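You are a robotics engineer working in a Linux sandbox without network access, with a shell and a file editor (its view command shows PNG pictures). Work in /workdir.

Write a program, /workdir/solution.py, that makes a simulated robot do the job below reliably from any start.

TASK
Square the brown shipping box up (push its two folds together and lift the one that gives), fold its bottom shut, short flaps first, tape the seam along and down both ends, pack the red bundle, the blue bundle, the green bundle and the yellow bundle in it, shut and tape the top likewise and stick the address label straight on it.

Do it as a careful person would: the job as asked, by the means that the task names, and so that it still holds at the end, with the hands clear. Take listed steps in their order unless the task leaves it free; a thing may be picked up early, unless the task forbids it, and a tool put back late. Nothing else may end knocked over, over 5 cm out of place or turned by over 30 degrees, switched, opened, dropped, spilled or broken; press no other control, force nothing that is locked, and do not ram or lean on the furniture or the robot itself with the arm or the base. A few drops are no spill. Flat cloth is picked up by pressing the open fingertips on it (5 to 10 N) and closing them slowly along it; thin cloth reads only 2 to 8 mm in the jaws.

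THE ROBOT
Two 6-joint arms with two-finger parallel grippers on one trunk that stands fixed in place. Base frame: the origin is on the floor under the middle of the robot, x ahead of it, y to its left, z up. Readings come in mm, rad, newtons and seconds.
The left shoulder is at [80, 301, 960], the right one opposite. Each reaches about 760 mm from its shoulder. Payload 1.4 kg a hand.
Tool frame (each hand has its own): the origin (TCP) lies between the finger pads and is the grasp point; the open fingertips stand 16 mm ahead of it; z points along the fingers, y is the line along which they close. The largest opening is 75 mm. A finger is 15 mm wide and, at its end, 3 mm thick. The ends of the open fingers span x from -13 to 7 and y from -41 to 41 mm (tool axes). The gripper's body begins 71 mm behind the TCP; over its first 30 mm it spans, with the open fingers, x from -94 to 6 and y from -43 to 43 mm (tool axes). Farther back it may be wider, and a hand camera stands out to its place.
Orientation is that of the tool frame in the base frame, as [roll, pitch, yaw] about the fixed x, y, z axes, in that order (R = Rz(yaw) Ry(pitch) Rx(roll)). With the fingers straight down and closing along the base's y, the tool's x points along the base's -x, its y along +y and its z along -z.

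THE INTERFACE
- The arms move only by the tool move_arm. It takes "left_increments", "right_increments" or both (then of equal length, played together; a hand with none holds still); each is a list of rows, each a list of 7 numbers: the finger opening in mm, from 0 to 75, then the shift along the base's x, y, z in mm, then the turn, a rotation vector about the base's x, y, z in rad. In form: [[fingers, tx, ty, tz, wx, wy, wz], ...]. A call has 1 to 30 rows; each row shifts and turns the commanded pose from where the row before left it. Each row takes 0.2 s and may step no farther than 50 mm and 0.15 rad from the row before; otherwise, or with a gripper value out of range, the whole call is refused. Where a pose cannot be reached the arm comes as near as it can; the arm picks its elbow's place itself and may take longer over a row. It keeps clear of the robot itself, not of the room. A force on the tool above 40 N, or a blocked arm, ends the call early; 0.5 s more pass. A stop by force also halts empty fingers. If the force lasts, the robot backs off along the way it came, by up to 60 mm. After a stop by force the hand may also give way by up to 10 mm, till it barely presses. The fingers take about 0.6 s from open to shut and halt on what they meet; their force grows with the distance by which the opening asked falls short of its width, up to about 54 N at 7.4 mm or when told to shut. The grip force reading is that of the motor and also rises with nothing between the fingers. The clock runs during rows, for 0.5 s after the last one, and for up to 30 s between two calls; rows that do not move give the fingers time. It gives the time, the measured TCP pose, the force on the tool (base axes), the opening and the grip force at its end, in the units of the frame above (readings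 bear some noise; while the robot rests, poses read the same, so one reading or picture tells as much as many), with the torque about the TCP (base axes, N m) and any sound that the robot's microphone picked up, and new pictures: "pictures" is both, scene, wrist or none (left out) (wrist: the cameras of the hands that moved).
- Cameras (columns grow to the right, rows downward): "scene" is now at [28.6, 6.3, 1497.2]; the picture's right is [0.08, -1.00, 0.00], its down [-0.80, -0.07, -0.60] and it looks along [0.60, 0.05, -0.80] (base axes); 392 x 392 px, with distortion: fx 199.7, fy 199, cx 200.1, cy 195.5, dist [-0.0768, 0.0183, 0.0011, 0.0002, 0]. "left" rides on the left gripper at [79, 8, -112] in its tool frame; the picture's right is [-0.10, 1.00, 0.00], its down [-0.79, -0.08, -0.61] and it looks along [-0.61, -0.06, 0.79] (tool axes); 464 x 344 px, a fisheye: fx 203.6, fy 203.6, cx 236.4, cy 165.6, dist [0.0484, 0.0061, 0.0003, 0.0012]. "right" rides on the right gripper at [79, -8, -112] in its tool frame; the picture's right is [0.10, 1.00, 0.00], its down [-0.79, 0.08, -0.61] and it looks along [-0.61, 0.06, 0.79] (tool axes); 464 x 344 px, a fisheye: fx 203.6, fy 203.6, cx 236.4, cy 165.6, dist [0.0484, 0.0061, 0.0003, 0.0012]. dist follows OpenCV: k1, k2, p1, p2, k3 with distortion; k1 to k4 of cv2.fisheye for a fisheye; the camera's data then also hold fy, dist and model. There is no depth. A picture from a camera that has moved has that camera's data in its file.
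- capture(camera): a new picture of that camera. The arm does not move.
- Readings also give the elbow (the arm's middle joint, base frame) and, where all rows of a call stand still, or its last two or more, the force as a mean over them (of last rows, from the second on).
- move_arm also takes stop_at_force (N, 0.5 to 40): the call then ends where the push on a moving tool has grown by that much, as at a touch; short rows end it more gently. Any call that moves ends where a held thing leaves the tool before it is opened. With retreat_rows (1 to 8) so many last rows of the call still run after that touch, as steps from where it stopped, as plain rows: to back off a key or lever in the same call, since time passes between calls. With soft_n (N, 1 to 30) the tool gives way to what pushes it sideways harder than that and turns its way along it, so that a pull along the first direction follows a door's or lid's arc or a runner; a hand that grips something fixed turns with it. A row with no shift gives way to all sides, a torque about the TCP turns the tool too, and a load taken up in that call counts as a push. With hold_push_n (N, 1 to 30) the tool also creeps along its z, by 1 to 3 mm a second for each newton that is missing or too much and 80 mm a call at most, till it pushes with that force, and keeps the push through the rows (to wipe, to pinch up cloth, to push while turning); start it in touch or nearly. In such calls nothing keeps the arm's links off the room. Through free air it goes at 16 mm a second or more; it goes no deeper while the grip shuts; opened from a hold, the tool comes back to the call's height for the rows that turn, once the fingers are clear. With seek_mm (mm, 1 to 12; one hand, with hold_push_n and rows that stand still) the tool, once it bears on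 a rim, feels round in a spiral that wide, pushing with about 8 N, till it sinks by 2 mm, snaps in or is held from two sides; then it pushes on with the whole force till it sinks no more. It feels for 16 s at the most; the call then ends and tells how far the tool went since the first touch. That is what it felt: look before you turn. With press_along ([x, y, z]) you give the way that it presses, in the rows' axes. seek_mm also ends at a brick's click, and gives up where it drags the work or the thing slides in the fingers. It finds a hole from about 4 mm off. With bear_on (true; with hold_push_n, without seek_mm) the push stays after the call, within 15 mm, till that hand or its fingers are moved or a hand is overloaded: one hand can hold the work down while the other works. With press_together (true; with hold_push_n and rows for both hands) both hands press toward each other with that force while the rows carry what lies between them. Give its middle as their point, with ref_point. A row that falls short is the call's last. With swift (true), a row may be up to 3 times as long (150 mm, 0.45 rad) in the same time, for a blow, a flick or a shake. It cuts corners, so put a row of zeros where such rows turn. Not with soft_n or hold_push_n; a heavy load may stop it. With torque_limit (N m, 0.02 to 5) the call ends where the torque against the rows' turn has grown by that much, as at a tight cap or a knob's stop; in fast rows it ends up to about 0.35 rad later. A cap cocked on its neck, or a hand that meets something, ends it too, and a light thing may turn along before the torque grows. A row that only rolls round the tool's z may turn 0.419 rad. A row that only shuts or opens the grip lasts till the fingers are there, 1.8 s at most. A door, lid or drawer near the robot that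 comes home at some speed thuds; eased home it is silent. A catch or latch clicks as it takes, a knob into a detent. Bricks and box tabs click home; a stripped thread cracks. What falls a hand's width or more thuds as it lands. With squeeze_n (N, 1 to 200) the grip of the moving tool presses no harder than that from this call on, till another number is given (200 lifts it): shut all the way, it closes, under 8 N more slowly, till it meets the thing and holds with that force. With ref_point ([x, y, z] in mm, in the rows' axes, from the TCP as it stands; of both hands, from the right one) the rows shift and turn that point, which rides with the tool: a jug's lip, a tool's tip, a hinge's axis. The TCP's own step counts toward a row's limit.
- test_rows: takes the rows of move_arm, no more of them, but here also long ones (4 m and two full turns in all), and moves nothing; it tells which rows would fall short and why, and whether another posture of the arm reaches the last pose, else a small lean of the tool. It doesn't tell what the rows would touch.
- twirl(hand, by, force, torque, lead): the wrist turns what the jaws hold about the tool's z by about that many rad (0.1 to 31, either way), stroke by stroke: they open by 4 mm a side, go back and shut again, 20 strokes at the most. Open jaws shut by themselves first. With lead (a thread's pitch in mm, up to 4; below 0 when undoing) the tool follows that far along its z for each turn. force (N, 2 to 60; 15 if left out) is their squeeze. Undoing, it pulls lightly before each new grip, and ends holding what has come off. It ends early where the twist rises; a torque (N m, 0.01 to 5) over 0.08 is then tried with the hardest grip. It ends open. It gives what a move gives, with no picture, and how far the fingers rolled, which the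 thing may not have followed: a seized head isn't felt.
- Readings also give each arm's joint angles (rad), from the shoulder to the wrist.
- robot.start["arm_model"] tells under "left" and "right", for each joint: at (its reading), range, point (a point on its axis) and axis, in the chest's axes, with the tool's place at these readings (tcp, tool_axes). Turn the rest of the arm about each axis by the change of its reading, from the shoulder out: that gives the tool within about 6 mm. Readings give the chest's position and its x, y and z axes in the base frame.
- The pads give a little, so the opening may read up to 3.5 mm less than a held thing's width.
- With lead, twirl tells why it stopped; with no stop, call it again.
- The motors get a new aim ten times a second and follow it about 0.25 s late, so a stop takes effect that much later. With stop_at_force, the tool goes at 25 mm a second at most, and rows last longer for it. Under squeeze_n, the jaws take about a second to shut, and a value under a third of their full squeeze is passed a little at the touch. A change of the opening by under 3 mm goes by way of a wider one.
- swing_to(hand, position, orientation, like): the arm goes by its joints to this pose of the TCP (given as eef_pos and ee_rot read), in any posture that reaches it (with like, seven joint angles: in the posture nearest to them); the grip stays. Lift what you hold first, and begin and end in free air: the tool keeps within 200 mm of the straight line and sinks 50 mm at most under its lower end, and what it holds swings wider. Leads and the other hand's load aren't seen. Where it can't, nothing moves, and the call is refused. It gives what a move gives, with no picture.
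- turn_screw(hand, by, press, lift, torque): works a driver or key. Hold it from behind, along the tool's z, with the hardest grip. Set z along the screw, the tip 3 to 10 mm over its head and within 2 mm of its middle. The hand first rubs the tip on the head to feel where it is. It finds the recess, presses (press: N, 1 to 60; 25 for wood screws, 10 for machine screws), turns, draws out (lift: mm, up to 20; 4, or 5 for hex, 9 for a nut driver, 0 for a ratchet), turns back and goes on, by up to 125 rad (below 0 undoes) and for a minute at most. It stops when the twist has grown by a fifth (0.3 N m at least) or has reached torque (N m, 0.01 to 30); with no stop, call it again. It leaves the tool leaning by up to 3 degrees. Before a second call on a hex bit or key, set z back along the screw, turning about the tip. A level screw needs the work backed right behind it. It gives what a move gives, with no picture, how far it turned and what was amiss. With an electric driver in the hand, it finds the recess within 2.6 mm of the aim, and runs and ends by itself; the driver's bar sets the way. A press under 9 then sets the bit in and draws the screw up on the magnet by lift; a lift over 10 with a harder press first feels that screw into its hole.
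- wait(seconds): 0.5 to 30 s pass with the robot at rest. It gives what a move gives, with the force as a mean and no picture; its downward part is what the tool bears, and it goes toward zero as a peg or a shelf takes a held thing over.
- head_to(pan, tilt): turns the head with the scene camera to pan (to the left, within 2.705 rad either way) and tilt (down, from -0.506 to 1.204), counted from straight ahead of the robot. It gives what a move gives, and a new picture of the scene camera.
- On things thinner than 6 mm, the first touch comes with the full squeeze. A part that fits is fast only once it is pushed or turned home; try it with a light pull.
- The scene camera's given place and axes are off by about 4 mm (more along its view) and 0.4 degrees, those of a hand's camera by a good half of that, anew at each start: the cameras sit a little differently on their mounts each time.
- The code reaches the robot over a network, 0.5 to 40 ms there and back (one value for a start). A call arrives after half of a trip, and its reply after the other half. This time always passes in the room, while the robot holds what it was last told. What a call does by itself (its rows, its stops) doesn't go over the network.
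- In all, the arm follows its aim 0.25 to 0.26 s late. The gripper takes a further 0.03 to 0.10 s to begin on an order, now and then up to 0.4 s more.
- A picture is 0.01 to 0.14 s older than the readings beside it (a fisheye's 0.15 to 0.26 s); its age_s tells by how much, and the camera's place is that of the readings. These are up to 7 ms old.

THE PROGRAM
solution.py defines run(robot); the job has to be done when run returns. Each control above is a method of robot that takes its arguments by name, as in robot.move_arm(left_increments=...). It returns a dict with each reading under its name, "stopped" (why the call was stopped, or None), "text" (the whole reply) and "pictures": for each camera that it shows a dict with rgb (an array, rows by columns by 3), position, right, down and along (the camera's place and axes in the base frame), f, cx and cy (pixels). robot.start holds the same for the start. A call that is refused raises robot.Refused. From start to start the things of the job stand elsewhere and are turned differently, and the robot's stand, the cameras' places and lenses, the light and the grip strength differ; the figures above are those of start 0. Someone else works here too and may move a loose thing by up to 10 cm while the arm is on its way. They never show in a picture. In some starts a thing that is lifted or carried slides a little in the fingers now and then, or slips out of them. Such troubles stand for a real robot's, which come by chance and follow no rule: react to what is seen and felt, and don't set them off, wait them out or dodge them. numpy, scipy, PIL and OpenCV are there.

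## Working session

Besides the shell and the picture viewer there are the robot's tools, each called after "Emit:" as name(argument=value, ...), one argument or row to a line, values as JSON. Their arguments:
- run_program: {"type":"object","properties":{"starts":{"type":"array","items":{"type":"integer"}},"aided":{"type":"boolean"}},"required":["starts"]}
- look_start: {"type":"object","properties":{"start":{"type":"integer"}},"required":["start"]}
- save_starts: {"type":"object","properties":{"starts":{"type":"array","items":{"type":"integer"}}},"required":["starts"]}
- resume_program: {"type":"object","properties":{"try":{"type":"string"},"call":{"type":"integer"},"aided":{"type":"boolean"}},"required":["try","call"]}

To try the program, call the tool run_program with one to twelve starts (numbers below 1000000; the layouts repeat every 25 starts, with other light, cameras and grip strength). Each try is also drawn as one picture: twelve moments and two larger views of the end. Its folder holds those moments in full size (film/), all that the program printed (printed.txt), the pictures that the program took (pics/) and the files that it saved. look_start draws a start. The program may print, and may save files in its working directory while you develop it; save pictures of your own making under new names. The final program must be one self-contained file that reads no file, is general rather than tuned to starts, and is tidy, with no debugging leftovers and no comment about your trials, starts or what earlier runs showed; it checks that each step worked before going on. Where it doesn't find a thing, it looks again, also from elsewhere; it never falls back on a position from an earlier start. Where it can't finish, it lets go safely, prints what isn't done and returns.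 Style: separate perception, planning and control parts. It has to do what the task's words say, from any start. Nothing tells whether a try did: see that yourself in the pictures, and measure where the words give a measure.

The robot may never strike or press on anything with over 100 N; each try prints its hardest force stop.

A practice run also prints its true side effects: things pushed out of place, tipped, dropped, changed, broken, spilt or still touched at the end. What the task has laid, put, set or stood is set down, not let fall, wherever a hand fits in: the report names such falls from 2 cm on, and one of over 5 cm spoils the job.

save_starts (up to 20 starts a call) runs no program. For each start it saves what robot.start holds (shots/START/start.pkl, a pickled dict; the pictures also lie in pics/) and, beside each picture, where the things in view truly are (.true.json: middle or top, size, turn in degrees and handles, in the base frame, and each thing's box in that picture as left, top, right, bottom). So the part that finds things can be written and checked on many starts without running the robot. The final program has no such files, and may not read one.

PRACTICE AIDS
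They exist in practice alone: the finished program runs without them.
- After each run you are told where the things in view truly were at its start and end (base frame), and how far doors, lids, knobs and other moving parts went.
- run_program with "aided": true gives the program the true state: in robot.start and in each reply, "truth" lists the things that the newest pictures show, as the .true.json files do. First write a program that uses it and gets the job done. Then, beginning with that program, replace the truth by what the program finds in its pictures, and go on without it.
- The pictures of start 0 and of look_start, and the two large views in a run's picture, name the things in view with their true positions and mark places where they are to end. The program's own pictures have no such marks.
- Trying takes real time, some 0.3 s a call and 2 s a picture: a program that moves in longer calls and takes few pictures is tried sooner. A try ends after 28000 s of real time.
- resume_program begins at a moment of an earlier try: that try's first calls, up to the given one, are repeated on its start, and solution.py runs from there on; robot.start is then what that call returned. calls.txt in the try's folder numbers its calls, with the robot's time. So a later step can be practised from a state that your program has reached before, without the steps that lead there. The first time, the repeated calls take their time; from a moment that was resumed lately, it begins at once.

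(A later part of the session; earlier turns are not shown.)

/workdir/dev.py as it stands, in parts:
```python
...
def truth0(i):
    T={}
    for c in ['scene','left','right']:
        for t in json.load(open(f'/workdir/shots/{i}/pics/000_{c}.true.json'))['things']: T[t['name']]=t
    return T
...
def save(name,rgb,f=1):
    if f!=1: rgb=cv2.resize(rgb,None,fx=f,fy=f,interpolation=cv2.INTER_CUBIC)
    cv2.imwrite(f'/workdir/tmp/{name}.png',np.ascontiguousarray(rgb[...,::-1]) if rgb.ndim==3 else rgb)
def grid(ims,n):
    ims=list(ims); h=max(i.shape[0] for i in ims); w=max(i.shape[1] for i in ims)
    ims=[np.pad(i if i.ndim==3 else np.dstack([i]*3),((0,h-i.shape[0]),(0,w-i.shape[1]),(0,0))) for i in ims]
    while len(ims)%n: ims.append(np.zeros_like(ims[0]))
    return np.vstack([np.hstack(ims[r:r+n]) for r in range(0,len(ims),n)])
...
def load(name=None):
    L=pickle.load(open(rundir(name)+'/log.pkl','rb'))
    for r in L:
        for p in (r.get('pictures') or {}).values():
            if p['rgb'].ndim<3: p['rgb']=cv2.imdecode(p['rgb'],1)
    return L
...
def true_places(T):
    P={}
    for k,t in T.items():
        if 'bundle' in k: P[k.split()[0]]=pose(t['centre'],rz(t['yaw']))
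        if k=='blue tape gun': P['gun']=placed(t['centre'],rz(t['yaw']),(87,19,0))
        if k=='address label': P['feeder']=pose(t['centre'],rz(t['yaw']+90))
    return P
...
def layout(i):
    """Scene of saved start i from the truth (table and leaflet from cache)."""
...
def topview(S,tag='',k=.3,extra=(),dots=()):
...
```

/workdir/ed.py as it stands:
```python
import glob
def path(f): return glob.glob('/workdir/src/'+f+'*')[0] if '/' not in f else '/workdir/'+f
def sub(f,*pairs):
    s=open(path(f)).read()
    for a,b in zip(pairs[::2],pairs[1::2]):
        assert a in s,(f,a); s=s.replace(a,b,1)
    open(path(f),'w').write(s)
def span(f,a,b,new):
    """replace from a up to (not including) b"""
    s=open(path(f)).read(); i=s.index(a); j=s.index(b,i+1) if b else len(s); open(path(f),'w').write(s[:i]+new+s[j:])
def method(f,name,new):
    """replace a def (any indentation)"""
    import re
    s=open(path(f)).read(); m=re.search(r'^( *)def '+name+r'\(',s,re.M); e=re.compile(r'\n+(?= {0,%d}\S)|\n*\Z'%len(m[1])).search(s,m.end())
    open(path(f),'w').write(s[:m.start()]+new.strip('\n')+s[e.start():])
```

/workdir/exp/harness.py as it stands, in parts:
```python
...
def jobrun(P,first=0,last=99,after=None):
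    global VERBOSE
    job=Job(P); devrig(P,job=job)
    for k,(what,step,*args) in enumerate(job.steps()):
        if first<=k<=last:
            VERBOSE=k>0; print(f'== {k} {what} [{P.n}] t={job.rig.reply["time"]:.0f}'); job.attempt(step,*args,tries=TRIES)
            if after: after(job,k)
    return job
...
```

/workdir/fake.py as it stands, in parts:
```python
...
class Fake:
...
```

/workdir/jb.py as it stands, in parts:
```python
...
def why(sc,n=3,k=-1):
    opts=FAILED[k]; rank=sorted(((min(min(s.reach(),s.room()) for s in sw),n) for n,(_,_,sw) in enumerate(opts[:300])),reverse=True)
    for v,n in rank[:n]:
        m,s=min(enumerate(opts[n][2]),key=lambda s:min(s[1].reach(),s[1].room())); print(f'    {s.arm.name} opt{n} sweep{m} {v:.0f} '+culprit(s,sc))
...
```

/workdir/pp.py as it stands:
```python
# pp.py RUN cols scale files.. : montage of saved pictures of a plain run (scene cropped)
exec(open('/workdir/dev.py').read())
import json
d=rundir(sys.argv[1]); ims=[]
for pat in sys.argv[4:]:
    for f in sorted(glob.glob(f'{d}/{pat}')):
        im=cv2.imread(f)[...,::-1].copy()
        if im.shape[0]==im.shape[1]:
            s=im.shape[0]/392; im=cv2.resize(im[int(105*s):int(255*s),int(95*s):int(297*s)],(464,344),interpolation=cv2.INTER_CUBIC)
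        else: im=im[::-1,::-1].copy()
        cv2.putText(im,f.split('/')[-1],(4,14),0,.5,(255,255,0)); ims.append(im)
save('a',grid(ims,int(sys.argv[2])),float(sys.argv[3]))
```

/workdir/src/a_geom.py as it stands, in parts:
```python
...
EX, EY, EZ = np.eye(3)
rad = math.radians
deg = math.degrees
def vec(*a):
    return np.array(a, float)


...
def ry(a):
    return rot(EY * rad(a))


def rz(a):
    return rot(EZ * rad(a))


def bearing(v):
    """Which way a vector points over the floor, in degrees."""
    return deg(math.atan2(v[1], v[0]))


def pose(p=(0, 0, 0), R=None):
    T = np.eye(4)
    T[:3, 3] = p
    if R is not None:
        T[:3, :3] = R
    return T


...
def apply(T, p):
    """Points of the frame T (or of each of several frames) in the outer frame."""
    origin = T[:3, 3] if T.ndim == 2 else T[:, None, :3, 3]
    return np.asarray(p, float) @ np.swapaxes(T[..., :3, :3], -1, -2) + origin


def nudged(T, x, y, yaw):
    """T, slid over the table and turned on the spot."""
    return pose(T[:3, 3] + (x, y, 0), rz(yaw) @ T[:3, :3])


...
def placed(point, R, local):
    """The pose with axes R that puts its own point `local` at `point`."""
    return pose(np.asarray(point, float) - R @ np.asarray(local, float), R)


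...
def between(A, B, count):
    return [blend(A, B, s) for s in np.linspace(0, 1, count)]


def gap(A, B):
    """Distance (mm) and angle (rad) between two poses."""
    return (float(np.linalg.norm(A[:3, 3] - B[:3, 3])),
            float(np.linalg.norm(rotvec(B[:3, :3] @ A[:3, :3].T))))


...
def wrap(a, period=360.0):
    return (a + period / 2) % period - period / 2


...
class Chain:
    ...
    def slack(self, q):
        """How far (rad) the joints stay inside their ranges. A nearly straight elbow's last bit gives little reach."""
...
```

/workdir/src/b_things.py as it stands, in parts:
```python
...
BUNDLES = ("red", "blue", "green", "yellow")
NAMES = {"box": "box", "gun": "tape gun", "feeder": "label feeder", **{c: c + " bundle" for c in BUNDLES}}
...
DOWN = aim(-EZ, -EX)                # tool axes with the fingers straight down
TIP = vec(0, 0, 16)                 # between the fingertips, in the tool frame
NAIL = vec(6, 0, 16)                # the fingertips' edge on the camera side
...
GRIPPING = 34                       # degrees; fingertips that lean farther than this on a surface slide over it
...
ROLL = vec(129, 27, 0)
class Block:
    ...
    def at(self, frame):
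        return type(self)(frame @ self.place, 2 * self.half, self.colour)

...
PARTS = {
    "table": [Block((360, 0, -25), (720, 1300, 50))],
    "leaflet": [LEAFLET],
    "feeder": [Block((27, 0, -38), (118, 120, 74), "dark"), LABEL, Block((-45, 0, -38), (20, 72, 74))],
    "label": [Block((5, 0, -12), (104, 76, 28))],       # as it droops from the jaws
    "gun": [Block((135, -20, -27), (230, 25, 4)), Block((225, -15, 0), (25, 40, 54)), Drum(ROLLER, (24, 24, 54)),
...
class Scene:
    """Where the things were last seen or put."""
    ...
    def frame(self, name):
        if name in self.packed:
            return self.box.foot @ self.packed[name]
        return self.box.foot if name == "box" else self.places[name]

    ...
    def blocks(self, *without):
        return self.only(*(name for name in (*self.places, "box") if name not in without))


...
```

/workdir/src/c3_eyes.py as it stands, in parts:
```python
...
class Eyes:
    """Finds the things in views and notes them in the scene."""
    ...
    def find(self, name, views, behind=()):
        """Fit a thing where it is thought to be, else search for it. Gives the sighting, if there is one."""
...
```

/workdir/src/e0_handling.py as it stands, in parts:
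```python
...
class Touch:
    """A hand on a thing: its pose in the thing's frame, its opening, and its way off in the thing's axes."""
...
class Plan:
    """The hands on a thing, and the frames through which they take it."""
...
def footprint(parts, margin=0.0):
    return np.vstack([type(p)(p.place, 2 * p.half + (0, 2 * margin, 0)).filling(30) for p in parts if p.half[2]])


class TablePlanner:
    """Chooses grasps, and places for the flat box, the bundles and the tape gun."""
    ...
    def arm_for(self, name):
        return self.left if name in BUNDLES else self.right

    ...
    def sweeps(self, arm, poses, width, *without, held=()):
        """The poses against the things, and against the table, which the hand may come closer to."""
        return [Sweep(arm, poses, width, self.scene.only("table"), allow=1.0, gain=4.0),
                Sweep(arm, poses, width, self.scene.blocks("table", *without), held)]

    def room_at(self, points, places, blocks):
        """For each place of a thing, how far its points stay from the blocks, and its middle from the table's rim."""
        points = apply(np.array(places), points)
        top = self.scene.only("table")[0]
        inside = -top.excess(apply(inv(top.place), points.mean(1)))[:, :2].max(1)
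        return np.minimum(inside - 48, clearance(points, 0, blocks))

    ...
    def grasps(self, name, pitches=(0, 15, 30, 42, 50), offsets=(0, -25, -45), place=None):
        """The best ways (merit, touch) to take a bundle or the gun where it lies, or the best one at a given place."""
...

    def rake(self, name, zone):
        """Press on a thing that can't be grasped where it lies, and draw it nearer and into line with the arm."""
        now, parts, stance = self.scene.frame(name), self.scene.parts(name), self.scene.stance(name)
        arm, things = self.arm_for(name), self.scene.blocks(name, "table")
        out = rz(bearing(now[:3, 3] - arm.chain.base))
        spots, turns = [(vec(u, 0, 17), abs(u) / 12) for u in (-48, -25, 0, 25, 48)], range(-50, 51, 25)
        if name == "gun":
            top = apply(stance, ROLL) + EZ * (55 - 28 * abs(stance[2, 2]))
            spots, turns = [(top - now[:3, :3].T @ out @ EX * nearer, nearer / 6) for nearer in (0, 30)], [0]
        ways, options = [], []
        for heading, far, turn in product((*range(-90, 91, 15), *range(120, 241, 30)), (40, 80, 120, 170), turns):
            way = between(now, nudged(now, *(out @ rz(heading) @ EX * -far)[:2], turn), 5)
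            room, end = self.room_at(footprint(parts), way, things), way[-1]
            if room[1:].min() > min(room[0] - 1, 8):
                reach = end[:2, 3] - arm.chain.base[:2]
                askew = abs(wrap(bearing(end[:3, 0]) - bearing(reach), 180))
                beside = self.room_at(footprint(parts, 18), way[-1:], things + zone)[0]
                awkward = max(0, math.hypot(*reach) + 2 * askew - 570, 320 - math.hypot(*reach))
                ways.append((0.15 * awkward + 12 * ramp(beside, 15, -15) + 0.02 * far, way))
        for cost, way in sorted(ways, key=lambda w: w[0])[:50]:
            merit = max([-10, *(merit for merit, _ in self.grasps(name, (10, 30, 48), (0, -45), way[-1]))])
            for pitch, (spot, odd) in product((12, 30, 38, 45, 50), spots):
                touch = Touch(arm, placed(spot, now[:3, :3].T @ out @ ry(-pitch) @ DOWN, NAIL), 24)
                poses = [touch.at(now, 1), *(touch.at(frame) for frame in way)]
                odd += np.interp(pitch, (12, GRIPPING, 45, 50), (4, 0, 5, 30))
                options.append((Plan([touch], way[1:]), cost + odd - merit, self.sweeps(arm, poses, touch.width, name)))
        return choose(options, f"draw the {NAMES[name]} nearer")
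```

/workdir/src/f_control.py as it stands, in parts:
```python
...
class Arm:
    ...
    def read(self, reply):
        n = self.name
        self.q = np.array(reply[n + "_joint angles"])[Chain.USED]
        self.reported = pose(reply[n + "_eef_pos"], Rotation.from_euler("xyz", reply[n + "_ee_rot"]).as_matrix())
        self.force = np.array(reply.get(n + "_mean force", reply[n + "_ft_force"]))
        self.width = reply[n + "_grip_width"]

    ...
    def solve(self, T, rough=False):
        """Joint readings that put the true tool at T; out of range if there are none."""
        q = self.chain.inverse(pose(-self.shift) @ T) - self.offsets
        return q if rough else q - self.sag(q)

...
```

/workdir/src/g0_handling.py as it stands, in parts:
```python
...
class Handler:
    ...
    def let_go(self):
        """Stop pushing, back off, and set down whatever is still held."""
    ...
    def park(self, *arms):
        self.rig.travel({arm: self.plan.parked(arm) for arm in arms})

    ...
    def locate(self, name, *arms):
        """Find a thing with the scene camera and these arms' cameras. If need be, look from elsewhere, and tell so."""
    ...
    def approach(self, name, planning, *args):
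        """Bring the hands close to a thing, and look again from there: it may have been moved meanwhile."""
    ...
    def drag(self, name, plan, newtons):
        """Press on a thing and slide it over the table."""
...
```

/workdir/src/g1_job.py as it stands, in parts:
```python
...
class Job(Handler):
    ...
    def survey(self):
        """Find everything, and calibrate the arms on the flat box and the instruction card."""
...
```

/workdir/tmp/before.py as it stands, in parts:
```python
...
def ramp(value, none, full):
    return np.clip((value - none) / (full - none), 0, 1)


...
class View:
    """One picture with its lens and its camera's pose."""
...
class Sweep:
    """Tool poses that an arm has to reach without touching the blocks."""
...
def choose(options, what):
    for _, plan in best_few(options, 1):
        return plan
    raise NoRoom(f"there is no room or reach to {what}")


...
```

```bash
cd /workdir && cat fake.py | cut -c1-260
```

```text
# planning check with an ideal robot and ideal eyes: fake.py LAYOUTS...
exec(open('/workdir/dev.py').read())
import time,traceback
class Fake:
    Refused=RuntimeError
    def __init__(f): s=f.start=start(0); f.r=dict(s); f.C=chains(); f.m={h:np.array(s[h+'_joint angles'])[Chain.USED] for h in HANDS}; f.t=0
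    def wait(f,seconds): f.t+=seconds; return f.r
    def head_to(f,**k): return f.r
    def swing_to(f,**k): f.r.update(stopped=None); return f.r
    fault=None; calls=0; shear=42
    def move_arm(f,**k):
        before={h:a.q.copy() for h,a in f.rig.arms.items()}; r=f.move0(**k); f.calls+=1
        if f.fault and k and f.fault(f):
            h=[h for h in HANDS if h+'_increments' in k][-1]; a=f.rig.arms[h]; r['stopped']=f'stopped ({h} hand): force'; r['heard']=''
            st=[x for x in traceback.extract_stack() if 'src/g' in x.filename]; f.last='>'.join(x.name+str(x.lineno) for x in st[1:])
            if a.load and f.R.random()<.6:
                T=a.goal@inv(a.grasp); P=pose((*T[:2,3],TABLE+(29 if a.thing=='gun' else 17)),rz(bearing(T[:3,0]))); S=f.rig.scene
                if (clearance(apply(P,footprint(PARTS[a.thing])),0,S.blocks('table'))>3 and S.only('table')[0].distance(apply(P,(60*(a.thing=='gun'),0,-35)))<0) or a.thing!='gun' and (np.abs((inv(S.box.foot)@P)[:2,3])<(100,70)).all():
                    r['stopped']=f'stopped ({h} hand): the held thing left'; f.dropped[a.thing]=P; f.last+=' DROP'
        return r
    def move0(f,**k):
        for h,a in f.rig.arms.items():
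            f.r[h+'_joint angles']=list(np.insert(a.aimed,2,0)); w=a.grip; S=f.rig.scene
            if w==0:
                n=a.thing or min(S.places,key=lambda n:gap(S.places[n],a.goal)[0])
                w=Handler.GRIPPED[n][0] if n in Handler.GRIPPED and (a.thing or gap(S.places[n],a.goal)[0]<70) else 2.6
                if h=='right' and min([b.distance(a.goal[:3,3]) for b in S.only('gun')]+[99])<5: w=22
            f.r[h+'_grip_width']=w
        f.t+=.5+.2*max(len(k.get(h+'_increments',[])) for h in HANDS); f.r.update(text='',stopped=None,heard='rip'); return f.r
def jitter(S,seed):
    R=np.random.default_rng(seed)
    for n in NAMES:
        old=S.frame(n)
        for _ in range(30):
            d=R.uniform(-1,1,3)*((45,45,90) if n in BUNDLES else (25,25,8)); S.put(n,nudged(old,*d))
            P=apply(S.frame(n),footprint(S.parts(n)))
            if clearance(P,0,S.blocks(n,'table'))>12 and (S.only('table')[0].distance(P*(1,1,0)+(0,0,735))<0).all() and np.hypot(*(S.frame(n)[:2,3]-(60,300 if n in BUNDLES else -300)))<700: break
        else: S.put(n,old)
def rich(x):
    if isinstance(x,dict):
        d={k:rich(v) for k,v in x.items() if k!='__class'}
        if '__class' not in x: return d
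        c=globals()[x['__class']]; o=c.__new__(c); o.__dict__.update(d); return o
    return type(x)(rich(v) for v in x) if isinstance(x,(list,tuple)) else x
def restore(job,run,call):
    L=[r for r in load(run) if r['n']<=call]; st=rich(pickle.loads(L[-1]['state']))
    for a in job.arms: a.__dict__.update(st[a.name])
    job.rig.head_mount=st['head']; job.scene.__dict__.update(st['scene']); job.__dict__.update(st['job']); return L
def go(i,seed=0,show=None,at=None):
    S=layout(i); f=Fake(); job=Job(f); f.rig=job.rig
    if seed: jitter(S,seed*100+i)
    job.scene.__dict__.update(S.__dict__); job.gun_home=S.places['gun']; sc=job.scene
    R=np.random.default_rng(i+seed*100)
    for a in job.arms: a.offsets=np.radians([.4,.4,.6,2.5,1,3])*R.normal(size=6); a.shift=R.normal(size=3)*(8,3,3)
    job.views=lambda *a,**k:[]; job.eyes.find=lambda n,v,*a,**k:sc.knows(n); log=[]
    def shear(v,g): sc.box=g[0] if g[0].upright else g[0].raised(f.shear) if g[0].shear>60 else g[-1]; return sc.box.shear
    job.eyes.shear=shear; exec(open('/workdir/fake_eyes.py').read(),globals(),locals())
    for m in('pick','drag'):
        def w(n,*a,_f=getattr(job,m),_m=m,**k): r=_f(n,*a,**k); log.append(_m[0]+':'+n[:3] if _m=='pick' or n=='box' else 'RAKE%.0f'%deg(math.acos(-a[0].touches[0].local[2,2]))); return r
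        setattr(job,m,w)
    def _st(_f=job.stick):
        g=job.right.grasp; log.append('L(%d %.0f y%.0f %s)'%(np.sign(g[1,0]),bearing(g[:3,2]),sc.box.yaw,_bf(job.plan.sticking(sc.box,g),1,-99)[0][1])) if os.environ.get('LAB') else 0; return _f()
    job.stick=_st
    play=job.rig.play; warn={}
    def checked(tracks,*a,**k):
        st=[x for x in traceback.extract_stack() if 'src/' in x.filename]; n=max(map(len,tracks.values()))
        if st[-1].name!='travel':
            Q={a:np.array([tracks[a][min(i,len(tracks[a])-1)][0] if a in tracks else a.aimed for i in range(n)])[::-3] for a in job.arms}
            w={'apart':arms_apart(job.left,Q[job.left],job.right,Q[job.right]).min()}
            for a in tracks:
                p,r=a.outline(Q[a]); w[a.name[0]+'slack']=deg(a.chain.slack(Q[a]).min())-1; w[a.name[0]+'body']=arm_clearance(a,Q[a],[]).min()-5
                for nm in sc.places:
                    if nm!='table' and gap(sc.places[nm],a.goal)[0]>110: w[a.name[0]+nm]=clearance(p,r,sc.only(nm)).min()
            g=[x for x in st if 'src/g' in x.filename]; g=([x for x in g if 'g1' in x.filename][-1:] or g[1:2])+g[-1:]
            for key,v in w.items():
                if v<0: key=f'{g[0].name}{g[0].lineno}.{g[1].name}:{key}'; warn[key]=min(warn.get(key,0),round(v))
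        return play(tracks,*a,**k) if False else play(tracks,**k)
    job.rig.play=checked
    job.rig.view=lambda *a,**k:None
    job.park(*job.arms); t0=time.process_time(); res='ok'; ims=[topview(sc,f'{i}/{seed}')]
    first,last=int(os.environ.get('FROM',1)),int(os.environ.get('TO',99)); ck=lambda k:f'/workdir/tmp/ck/{i}_{seed}_{k}.pkl'
    while first>1 and not os.path.exists(ck(first)): first-=1
    if first>1:
        A,s,j,f.r,f.t=pickle.load(open(ck(first),'rb')); sc.__dict__.update(s); job.__dict__.update(j)
        for a,d in zip(job.arms,A): a.__dict__.update(d)
    if os.environ.get('SCATTER'):
        R=np.random.default_rng(i+1000*int(os.environ['SCATTER'])); ck=lambda k:'/dev/null'
        for n in BUNDLES:
            old=sc.frame(n)
            for _ in range(50):
                sc.put(n,nudged(old,*(rz(R.uniform(0,360))@EX*R.uniform(50,100))[:2],R.uniform(-60,60))); P=apply(sc.frame(n),footprint(PARTS[n]))
                if clearance(P,0,sc.blocks(n,'table')+[Block(job.plan.packing_place,(250,180,300))])>4 and (sc.only('table')[0].distance(P*(1,1,0)+(0,0,735))<0).all() and np.hypot(*(sc.frame(n)[:2,3]-(60,300)))<720: break
            else: sc.put(n,old)
        ims=[topview(sc,str(i))]
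    if os.environ.get('FALL'):
        R=np.random.default_rng(i+1000*int(os.environ['FALL'])); ck=lambda k:'/dev/null'; f.stance=sc.gun_stance=int(R.choice([0,0,1,1,2,2,3,3,4])); del sc.places['gun']
        while True:
            G=pose((R.uniform(430,620),R.uniform(-420,-130),TABLE+29),rz(R.uniform(0,360)))@pose(-apply(sc.stance('gun'),(100,10,0))*(1,1,0)); P=apply(G,footprint(sc.parts('gun')))
            if clearance(P,0,sc.blocks('table'))>2: break
        job.tape=job.take_gun; f.dropped['gun']=G; sc.gun_stance=None; H=G@GUN_STANCES[f.stance]; v=H[:3,3]-(60,-300,0); log.append('S%d r%.0f a%.0f'%(f.stance,np.hypot(*v[:2]),wrap(bearing(H[:3,0])-bearing(v),360)))
    if at: restore(job,at[0],int(at[1])); first=int(at[2]); i=at[0]; f.move_arm()
    for k,(what,step,*args) in enumerate(job.steps()):
        if first<=k<=last:
            pickle.dump(([a.__dict__ for a in job.arms],sc.__dict__,{k:v for k,v in job.__dict__.items() if not callable(v) and k not in('rig','left','right','scene','eyes','plan','arms')},{k:v for k,v in f.r.items() if k!='pictures'},f.t),open(ck(k),'wb'))
            if os.environ.get('INJECT'):
                f.R=np.random.default_rng([int(os.environ['INJECT']),k,i if not at else 0]); n=f.calls+f.R.integers(1,[0,45,16,10,40,50,35,30,20,20,20,45,50,40,18][k]); f.fault=lambda f:f.calls==n; f.last=''
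            try: job.attempt(step,*args) if f.fault else step(*args)
            except Trouble as e:
                res=f'FAIL {k} {what}: {e} @'+'<'.join(x.name+str(x.lineno) for x in traceback.extract_tb(e.__traceback__)[:0:-1] if 'src/g' in x.filename)+f' box{sc.box.foot[:2,3].round()} {sc.box.yaw:.0f}'+(' AFTER '+f.last if f.fault else '')
                if 'room or reach' in str(e) and os.environ.get('WHY'):
                    for opts in FAILED[-int(os.environ['WHY']):]:
                        rank=sorted(((min(min(s.reach(),s.room()) for s in sw),n) for n,(_,_,sw) in enumerate(opts[:300])),reverse=True)
                        for v,n in rank[:2]:
                            m,s=min(enumerate(opts[n][2]),key=lambda s:min(s[1].reach(),s[1].room())); res+=f'\n    {s.arm.name} opt{n} sweep{m} {v:.0f} '+culprit(s,sc)
                    res+='\n   '
                if 'free way' in str(e):
                    arm,a,b,o,op=ROUTES[-1]
                    for q in(a,b): res+=f'\n    {arm.name} {arm.pose_at(q)[:3,3].round()} q{np.degrees(q).round()} '+culprit(Sweep(arm,[arm.pose_at(q)],None,[],None),sc)+(f' apart {arms_apart(arm,q[None],o,op[None])}' if o else '')
                break
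            if show==k: ims.append(topview(sc,what))
    print(f'{i}/{seed}',res,*log,warn or '',f't={f.t:.0f} cpu={time.process_time()-t0:.0f}',flush=True)
    if res!='ok': ims.append(topview(sc,'FAIL',dots=[a.outline(a.aimed)[0] for a in job.arms]))
    return job,(ims if len(ims)>1 else [])
FAILED=[]; _bf=best_few; os.makedirs('/workdir/tmp/ck',exist_ok=True)
_rt=route; ROUTES=[]
def route(arm,a,b,blocks,other=None,op=None):
    r=_rt(arm,a,b,blocks,other,op)
    if r is None: ROUTES.append((arm,a,b,other,op))
    return r
def best_few(o,*a):
    o=list(o); r=_bf(o,*a)
    if not r: FAILED.append(o); del FAILED[:-10]
    return r
def one(a): return go(0,at=a.split(':'))[1] if ':' in a else go(*map(int,a.split('/')),show=int(os.environ.get('SHOW',-1)))[1]
if __name__=='__main__':
    import multiprocessing as mp
    ims=sum(mp.Pool(2).map(one,sys.argv[1:],1),[])
    if ims: save('a',grid(ims[-16:],4),.85)
```

```bash
cd /workdir && sed -n '/^def layout/,/^def topview/p' dev.py | cut -c1-240; cat exp/j.py | cut -c1-200; cat mk.py | cut -c1-200
```

```text
def layout(i):
    """Scene of saved start i from the truth (table and leaflet from cache)."""
    S=Scene(); f=f'/workdir/tmp/layout{i}.pkl'
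    if i>=100: return synthetic(i)
    if not os.path.exists(f):
        L=load(f'037_start{i}') if i in(0,1,2,3,5,7,8,9) else [start(i)]
        v=viewof(replay(L),([r for r in L if r.get('tag')=='scene'] or L)[0],'scene'); E=Eyes(S); E.survey(v)
        if len(L)==1: S.places['table']=pose((*{4:(210,50),6:(260,-50),10:(260,50),11:(260,-50),12:(260,-50),13:(260,100),14:(260,100)}[i],TABLE))
        for n in NAMES: E.find(n,[v])
        S.places.update({k:v@pose(R=rz(180*(k in BUNDLES))) for k,v in true_places(truth0(i)).items()}); pickle.dump((S.places,S.box.foot),open(f,'wb'))
    S.places,foot=pickle.load(open(f,'rb')); S.put('box',foot); S.places.setdefault('gun',pose((450,-330,769),rz(8))); return S
RGB=dict(brown=(190,150,100),white=(255,255,255),red=(220,0,0),blue=(0,80,220),green=(0,160,0),yellow=(220,200,0),orange=(230,120,0),dark=(50,50,50))
def topview(S,tag='',k=.3,extra=(),dots=()):
_sh=Eyes.shear
def _s(e,*a):
    r=_sh(e,*a); print(f'[{PROXY.n}] shear {r:.0f}',angles()); return r
Eyes.shear=_s
def main(P):
    jobrun(P,FIRST,LAST,after=lambda job,k:k>1 and snap(str(k)))
_tp=Eyes.tape
def _t(e,*a):
    r=_tp(*a); print(f'[{PROXY.n}] tape',''.join('.#'[int(x)] for x in r)); return r
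Eyes.tape=_t
def inspect(job):
    box=job.scene.box
    for x,z,t in ((-190,100,-15),(-185,110,-10),(-180,120,-5),(-200,100,-25),(-175,125,0)):
        T=box.foot@pose((x,0,z),ry(t)@DOWN)
        with suppress(NoRoom):
            job.rig.travel({job.left:T}); job.rig.view('left'); PROXY.log[-1]['tag']='wall'; job.park(job.left); return print('inspected',x,z,t)
def main(P):
    job=jobrun(P,FIRST,LAST,after=lambda job,k:k>1 and snap(str(k)))
    if 0: inspect(job)
TRIES=4
_ff=Eyes.find_fallen_gun
def _ff2(e,v):
    r=_ff(e,v); T=PROXY.truth.get('blue tape gun',{})
    print(f'[{PROXY.n}] stance',e.scene.gun_stance,r and round(r.worth,2),r and (r.place@e.scene.stance('gun'))[:3,3].round(),'true',T.get('handles'),T.get('tilt')); return r
Eyes.find_fallen_gun=_ff2
# usage: mk.py exp/file.py [try call]   -> builds solution.py (dev build)
import sys,glob,pickle,base64
src=''.join(open(f).read() for f in sorted(glob.glob('/workdir/src/*.py')))
st,n0='',0
if len(sys.argv)>2:
    d=sorted(glob.glob(f'/workdir/runs/{sys.argv[2]}*'))[0]; n0=int(sys.argv[3])
    st=base64.b64encode([r for r in pickle.load(open(d+'/log.pkl','rb')) if r['n']==n0][0]['state']).decode()
s=src+open('/workdir/exp/model.py').read()+f'FIRST={int((sys.argv+[0]*3)[4])}\nLAST={int((sys.argv+[99]*5)[5])}\nN0={n0}\nSTATE={st!r}\n'+open('/workdir/exp/harness.py').read()+open(sys.argv[1]).read(
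compile(s,'solution.py','exec'); open('/workdir/solution.py','w').write(s)
```

```bash
cd /workdir && cat runs/074_start21/pics/004_scene.json; grep -n "def true_places" -A8 dev.py | cut -c1-220; cat > mklay.py <<'E'
exec(open('/workdir/dev.py').read())
import json
def pview(run,name):
    j=json.load(open(f'/workdir/runs/{run}/pics/{name}.json')); j=j.get('camera',j) if isinstance(j.get('camera'),dict) else j
    j['rgb']=cv2.imread(f'/workdir/runs/{run}/pics/{name}.png')[...,::-1]; j.setdefault('f',j.get('fx')); return View(j,name.split('_')[1])
if __name__=='__main__':
  ims=[]
  for i in range(15,25):
    S=Scene(); E=Eyes(S); v=pview(f'074_start{i}','004_scene'); E.survey(v)
    w=[(E.find(n,[v]) or type('x',(),{'worth':0})).worth for n in NAMES]
    T=true_places(truth0(i)); print(i,S.places['table'][:2,3].round(),S.places['leaflet'][:2,3].round(),np.round(w,2),[round(gap(S.places[k],T[k])[0]) for k in T if k in S.places])
    S.places.update({k:v@pose(R=rz(180*(k in BUNDLES))) for k,v in T.items()}); pickle.dump((S.places,S.box.foot),open(f'/workdir/tmp/layout{i}.pkl','wb')); ims.append(topview(S,str(i)))
  save('a',grid(ims,4),.85)
E
python3 mklay.py
```

```text
{"position": [25.2, -0.1, 1492.1], "right": [-0.0022, -1.0, 0.0], "down": [-0.8362, 0.0018, -0.5485], "along": [0.5485, -0.0012, -0.8362], "f": 193.6, "cx": 200.1, "cy": 195.5, "fy": 192.9, "dist": [-0.0768, 0.0183, 0.0011, 0.0002, 0], "model": "radial", "age_s": 0.047}47:def true_places(T):
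48-    P={}
49-    for k,t in T.items():
50-        if 'bundle' in k: P[k.split()[0]]=pose(t['centre'],rz(t['yaw']))
51-        if k=='blue tape gun': P['gun']=placed(t['centre'],rz(t['yaw']),(87,19,0))
52-        if k=='address label': P['feeder']=pose(t['centre'],rz(t['yaw']+90))
53-    return P
54-def true_flat(T):
55-    t=T['back wall']; d=np.subtract(T['left wall']['centre'],t['pivot']); yaw=bearing(d)
15 [217. -52.] [690. -30.] [0.97 0.71 0.92 0.84 0.76 0.75 0.82] [10, 7, 8, 10, 6, 7]
16 [316.  56.] [750. 100.] [0.96 0.7  0.92 0.83 0.8  0.75 0.82] [4, 2, 7, 5, 8, 10]
17 [261. 104.] [750. 140.] [0.97 0.72 0.9  0.81 0.76 0.74 0.82] [9, 9, 9, 9, 7, 7]
18 [208.  -8.] [665. -20.] [0.96 0.76 0.92 0.82 0.83 0.78 0.79] [3, 4, 5, 4, 8, 8]
19 [313. -52.] [815. -40.] [0.96 0.66 0.9  0.74 0.71 0.69 0.76] [6, 5, 11, 8, 11]
20 [259.  44.] [760.  95.] [0.94 0.69 0.91 0.81 0.78 0.72 0.81] [7, 9, 6, 12, 2, 4]
21 [364.  48.] [835.  10.] [0.95 0.67 0.91 0.77 0.79 0.74 0.81] [2, 4, 3, 4, 6]
22 [316.   0.] [760. 140.] [0.95 0.63 0.91 0.77 0.73 0.69 0.77] [2, 5, 4, 1, 7]
23 [307.  24.] [780. 100.] [0.96 0.63 0.9  0.75 0.74 0.66 0.78] [10, 10, 11, 14, 12]
24 [262.   0.] [765.  30.] [0.98 0.74 0.92 0.81 0.82 0.77 0.83] [8, 8, 7, 8, 5, 6]
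```

View /workdir/tmp/a.png

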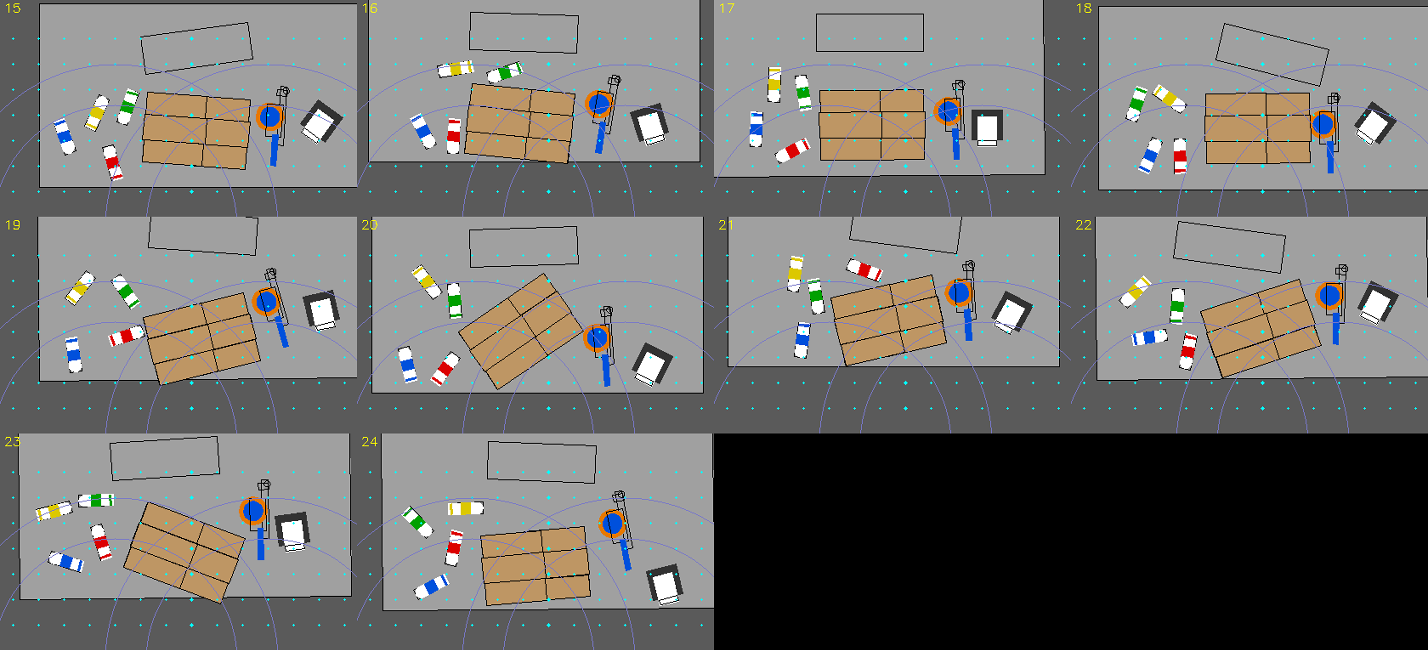

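```bash
cd /workdir && rm -f tmp/ck/21_*; WHY=1 TO=10 timeout 550 python3 fake.py 21 16 2>&1 | cut -c1-500; ls runs/074_start21/pics | grep "left.png" | tr '\n' ' ' | sed 's/_left.png//g'; grep -n "swing_to" runs/074_start21/calls.txt
```

```text
16/0 ok p:gun p:red d:box p:gun p:red p:blu p:gre p:gre RAKE38 p:yel  t=474 cpu=42
21/0 ok p:gun d:box p:gun p:gun RAKE50 RAKE30 p:red p:blu p:gre p:gre p:yel p:yel {'lay_ready416.reach:lred': 0} t=530 cpu=64
000 008 012 017 022 026 031 067 132 347 363 381 386 406 413 431 438 455 460 472 492 509 514 526 544 549 561 578 583 595 615 632 637 649 669 687 692 704 721 726 738 756 761 773 790 795 807 825 830 842 453:453 743.1 s swing_to
454:454 743.8 s swing_to
630:630 1019.6 s swing_to
631:631 1020.3 s swing_to
```

```bash
cd /workdir && sed -n '436,456p' runs/074_start21/calls.txt | tr '\n' ';'; python3 pp.py 074_start21 4 0.8 pics/06[27]_*.png pics/085*.png pics/363*.png pics/381*.png pics/386*.png pics/406*.png pics/413*.png pics/431*.png pics/438*.png pics/455*.png pics/460*.png pics/472*.png pics/492*.png pics/509*.png pics/526*.png
```

```text
436 716.7 s head_to;437 717.7 s wait;438 717.8 s capture;439 718.8 s capture;440 727.6 s move_arm;441 727.6 s capture;442 728.7 s wait;443 728.7 s capture;444 732.9 s move_arm;445 733.8 s move_arm;446 734.5 s move_arm;447 736.3 s move_arm;448 737.6 s move_arm;449 738.3 s move_arm;450 739.7 s move_arm;451 741.0 s move_arm;452 742.4 s move_arm;453 743.1 s swing_to;454 743.8 s swing_to;455 748.4 s move_arm;456 748.4 s capture;
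```

View /workdir/tmp/a.png

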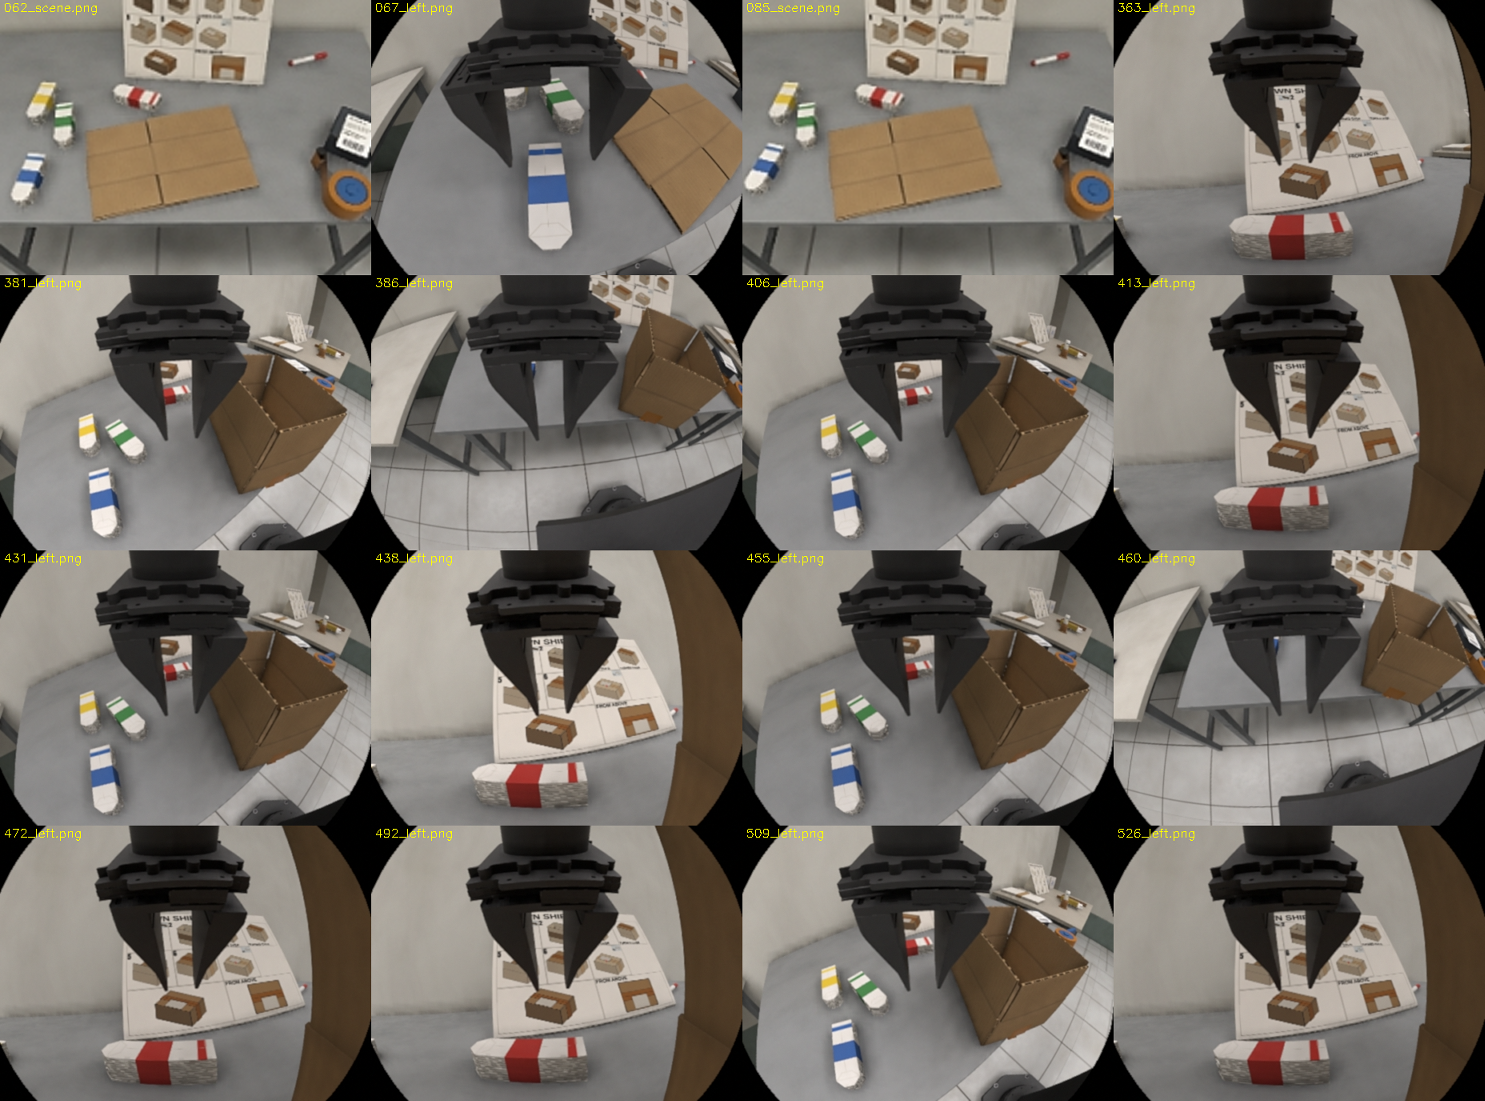

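```bash
cd /workdir; cat > tmp/t2.py <<'E'
exec(open('/workdir/jb.py').read())
f=Fake(); job=Job(f); a=job.left; c=a.chain
print(c.base,c.tcp,c.upper,c.fore,c.knuckle,np.degrees(c.lo).round(),np.degrees(c.hi).round())
for z,pt,name in ((774,NAIL,'nail on top'),(760,TIP,'tip at 20')):
  print(name)
  for roll in (0,45,70,90,110):
    o=[]
    for lean in (0,15,25,30,34,38,42,45,50,55,60):
        R=ry(-lean)@DOWN@rz(roll)
        rs=[r for r in range(450,800) if c.slack(a.solve(placed((c.base[0]+r,c.base[1],z),R,pt),True))*160>3]
        o.append(max(rs,default=0))
    print(roll,o)
E
python3 tmp/t2.py
```

```text
[ 60.1 300.  960.1] [ 43.93   0.   166.25] 263.9574776360768 252.19906819812002 74.02631752302158 [-148.  -88.   19.  -88.    2. -118.] [173. 118. 175.  88. 178. 118.]
nail on top
0 [479, 547, 592, 615, 633, 650, 667, 679, 698, 715, 731]
45 [493, 560, 605, 627, 645, 661, 677, 689, 706, 722, 736]
70 [510, 577, 622, 643, 660, 675, 690, 701, 717, 731, 744]
90 [527, 594, 638, 658, 674, 689, 703, 713, 727, 740, 750]
110 [544, 611, 654, 674, 689, 703, 716, 725, 738, 749, 757]
tip at 20
0 [487, 554, 600, 622, 639, 656, 672, 684, 702, 718, 733]
45 [499, 566, 611, 633, 650, 666, 681, 692, 709, 724, 737]
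70 [514, 581, 625, 647, 663, 678, 693, 703, 718, 732, 743]
90 [529, 596, 639, 660, 675, 690, 703, 713, 727, 739, 749]
110 [544, 611, 654, 673, 688, 702, 715, 723, 736, 747, 755]
```

```bash
cd /workdir
cat > tmp/e.py <<'E'
exec(open('/workdir/ed.py').read())
span('e0','    def rake(',None,'''    def pressings(self, name, out):
        """Touches on top of a thing, with their costs. The axes `out`, in its frame, have x away from the shoulder."""
        arm, spots = self.arm_for(name), [(vec(u, 0, 17), abs(u) / 12) for u in (-48, -25, 0, 25, 48)]
        if name == "gun":
            stance = self.scene.stance(name)
            top = apply(stance, ROLL) + EZ * (55 - 28 * abs(stance[2, 2]))
            spots = [(top - out[:, 0] * nearer, nearer / 6) for nearer in (0, 30)]
        for pitch, (spot, odd) in product((12, 30, 38, 45), spots):
            yield (Touch(arm, placed(spot, out @ ry(-pitch) @ DOWN, NAIL), 24),
                   odd + np.interp(pitch, (12, GRIPPING, 45), (4, 0, 5)))
        if name in BUNDLES:     # on its side the hand reaches farther: one finger presses, the other hangs before the rim
            for pitch, side, (spot, odd) in product(SIDEWAYS, (1, -1), spots[::2]):
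                rim = ((PARTS[name][0].half + spot * np.sign(out[:, 0])) / (np.abs(out[:, 0]) + 1e-6)).min()
                axes, width = out @ ry(-pitch) @ DOWN @ rz(90 * side), 27 / math.sin(rad(pitch))
                yield (Touch(arm, placed(spot - out[:, 0] * (rim - 14), axes, (-3, side * width / 2, 16)), width),
                       odd + 0.4 * pitch - 7)

    def rake(self, name, zone):
        """Press on a thing that can't be grasped where it lies, and draw it nearer and into line with the arm."""
        now, parts = self.scene.frame(name), self.scene.parts(name)
        arm, things = self.arm_for(name), self.scene.blocks(name, "table")
        out, turns = rz(bearing(now[:3, 3] - arm.chain.base)), [0] if name == "gun" else range(-50, 51, 25)
        ways, options = [], []
        for heading, far, turn in product((*range(-90, 91, 15), *range(120, 241, 30)), (40, 80, 120, 170), turns):
            way = between(now, nudged(now, *(out @ rz(heading) @ EX * -far)[:2], turn), 5)
            room = self.room_at(footprint(parts), way, things)
            if room[1:].min() > min(room[0] - 1, 8):
                reach = way[-1][:2, 3] - arm.chain.base[:2]
                askew = abs(wrap(bearing(way[-1][:3, 0]) - bearing(reach), 180))
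                beside = self.room_at(footprint(parts, 18), way[-1:], things + zone)[0]
                awkward = max(0, math.hypot(*reach) + 2 * askew - 570, 320 - math.hypot(*reach))
                ways.append((0.15 * awkward + 12 * ramp(beside, 15, -15) + 0.02 * far, way))
        touches = [(touch, odd) for touch, odd in self.pressings(name, now[:3, :3].T @ out)
                   if Sweep(arm, [touch.at(now)], touch.width).reach() > 0]
        for cost, way in sorted(ways, key=lambda w: w[0])[:50]:
            merit = max([-10, *(merit for merit, _ in self.grasps(name, (10, 30, 48), (0, -45), way[-1]))])
            for touch, odd in touches:
                poses = [touch.at(now, 1), *(touch.at(frame) for frame in way)]
                options.append((Plan([touch], way[1:]), cost + odd - merit, self.sweeps(arm, poses, touch.width, name)))
        return choose(options, f"draw the {NAMES[name]} nearer")

SIDEWAYS = (30, 38, 45)

''')
E
python3 tmp/e.py; cat > tmp/t3.py <<'E'
exec(open('/workdir/jb.py').read())
import time
for i,name in ((21,'red'),(21,'yellow'),(23,'green'),(23,'yellow'),(16,'yellow'),(24,'yellow')):
    f=Fake(); job=Job(f); f.rig=job.rig; job.scene.__dict__.update(layout(i).__dict__); sc=job.scene; t0=time.time()
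    try:
        p=job.plan.rake(name,[]); t=p.touches[0]; now=sc.frame(name); T=t.at(now)
        print(i,name,'lean %.0f w %.0f'%(deg(math.acos(-T[2,2])),t.width),'tips',apply(t.local,[(-3,t.width/2,16),(-3,-t.width/2,16)]).round().tolist(),'move',(p.way[-1]-now)[:2,3].round(),round(wrap(bearing(p.way[-1][:3,0])-bearing(now[:3,0]))),'reach %.0f'%Sweep(t.arm,[T],20).reach(),'%.1fs'%(time.time()-t0))
    except NoRoom as e: print(i,name,e); why(sc)
E
python3 tmp/t3.py; sed -n '/^def jobrun/,/^def [a-z]*[^n](/p' exp/harness.py | cut -c1-200 | head -50
```

```text
21 red lean 38 w 44 tips [[47.0, 9.0, 17.0], [42.0, 43.0, -10.0]] move [-2. 40.] 25 reach 41 3.0s
21 yellow lean 38 w 24 tips [[45.0, -14.0, 23.0], [37.0, 9.0, 23.0]] move [-114.   38.] 25 reach 42 2.4s
23 green lean 38 w 24 tips [[38.0, -6.0, 23.0], [14.0, -8.0, 23.0]] move [ -47. -110.] 50 reach 39 2.6s
23 yellow lean 38 w 24 tips [[-13.0, 6.0, 23.0], [11.0, 9.0, 23.0]] move [-79. -10.] -50 reach 43 2.5s
16 yellow lean 38 w 24 tips [[12.0, -8.0, 23.0], [-12.0, -6.0, 23.0]] move [-110.   49.] -50 reach 69 2.6s
24 yellow lean 30 w 24 tips [[-12.0, 8.0, 21.0], [12.0, 8.0, 21.0]] move [-27. -29.] 50 reach 48 3.0s
def jobrun(P,first=0,last=99,after=None):
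    global VERBOSE
    job=Job(P); devrig(P,job=job)
    for k,(what,step,*args) in enumerate(job.steps()):
        if first<=k<=last:
            VERBOSE=k>0; print(f'== {k} {what} [{P.n}] t={job.rig.reply["time"]:.0f}'); job.attempt(step,*args,tries=TRIES)
            if after: after(job,k)
    return job
TRIES=3
```

```bash
cd /workdir && cat > exp/rk.py <<'E'
_pr=TablePlanner.pressings
def main(P):
    global SIDEWAYS
    job=jobrun(P,0,1)
    TablePlanner.pressings=lambda s,n,o:[x for x in _pr(s,n,o) if x[0].width!=24]
    r=lambda n:np.hypot(*(job.scene.frame(n)[:2,3]-(60,300)))
    for lean in (52,45,38,30,45,38):
        SIDEWAYS=(lean,)
        for name in sorted(BUNDLES,key=r,reverse=True)[:3]:
            try:
                plan=job.approach(name,job.plan.rake,name,[])
            except Trouble as e:
                print('RK',name,lean,e); continue
            tr=lambda:np.r_[PROXY.truth[name+' bundle']['centre'],PROXY.truth[name+' bundle']['yaw']]
            a=tr(); now=job.scene.frame(name); r0=r(name); t=plan.touches[0]
            try: job.drag(name,plan,5)
            except Trouble as e: print('RK',e); job.let_go()
            job.park(job.left); job.locate(name)
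            print(f'RK [{P.n}]',name,'lean',lean,'r %.0f'%r0,'askew %.0f'%wrap(bearing(now[:3,0])-bearing(now[:3,3]-(60,300,0)),180),'tip',apply(t.local,TIP).round(),'plan',(plan.way[-1]-now)[:2,3].round(),round(wrap(bearing(plan.way[-1][:3,0])-bearing(now[:3,0]))),'true',(tr()-a).round())
            break
E
python3 mk.py exp/rk.py
```

```text
(no output)
```

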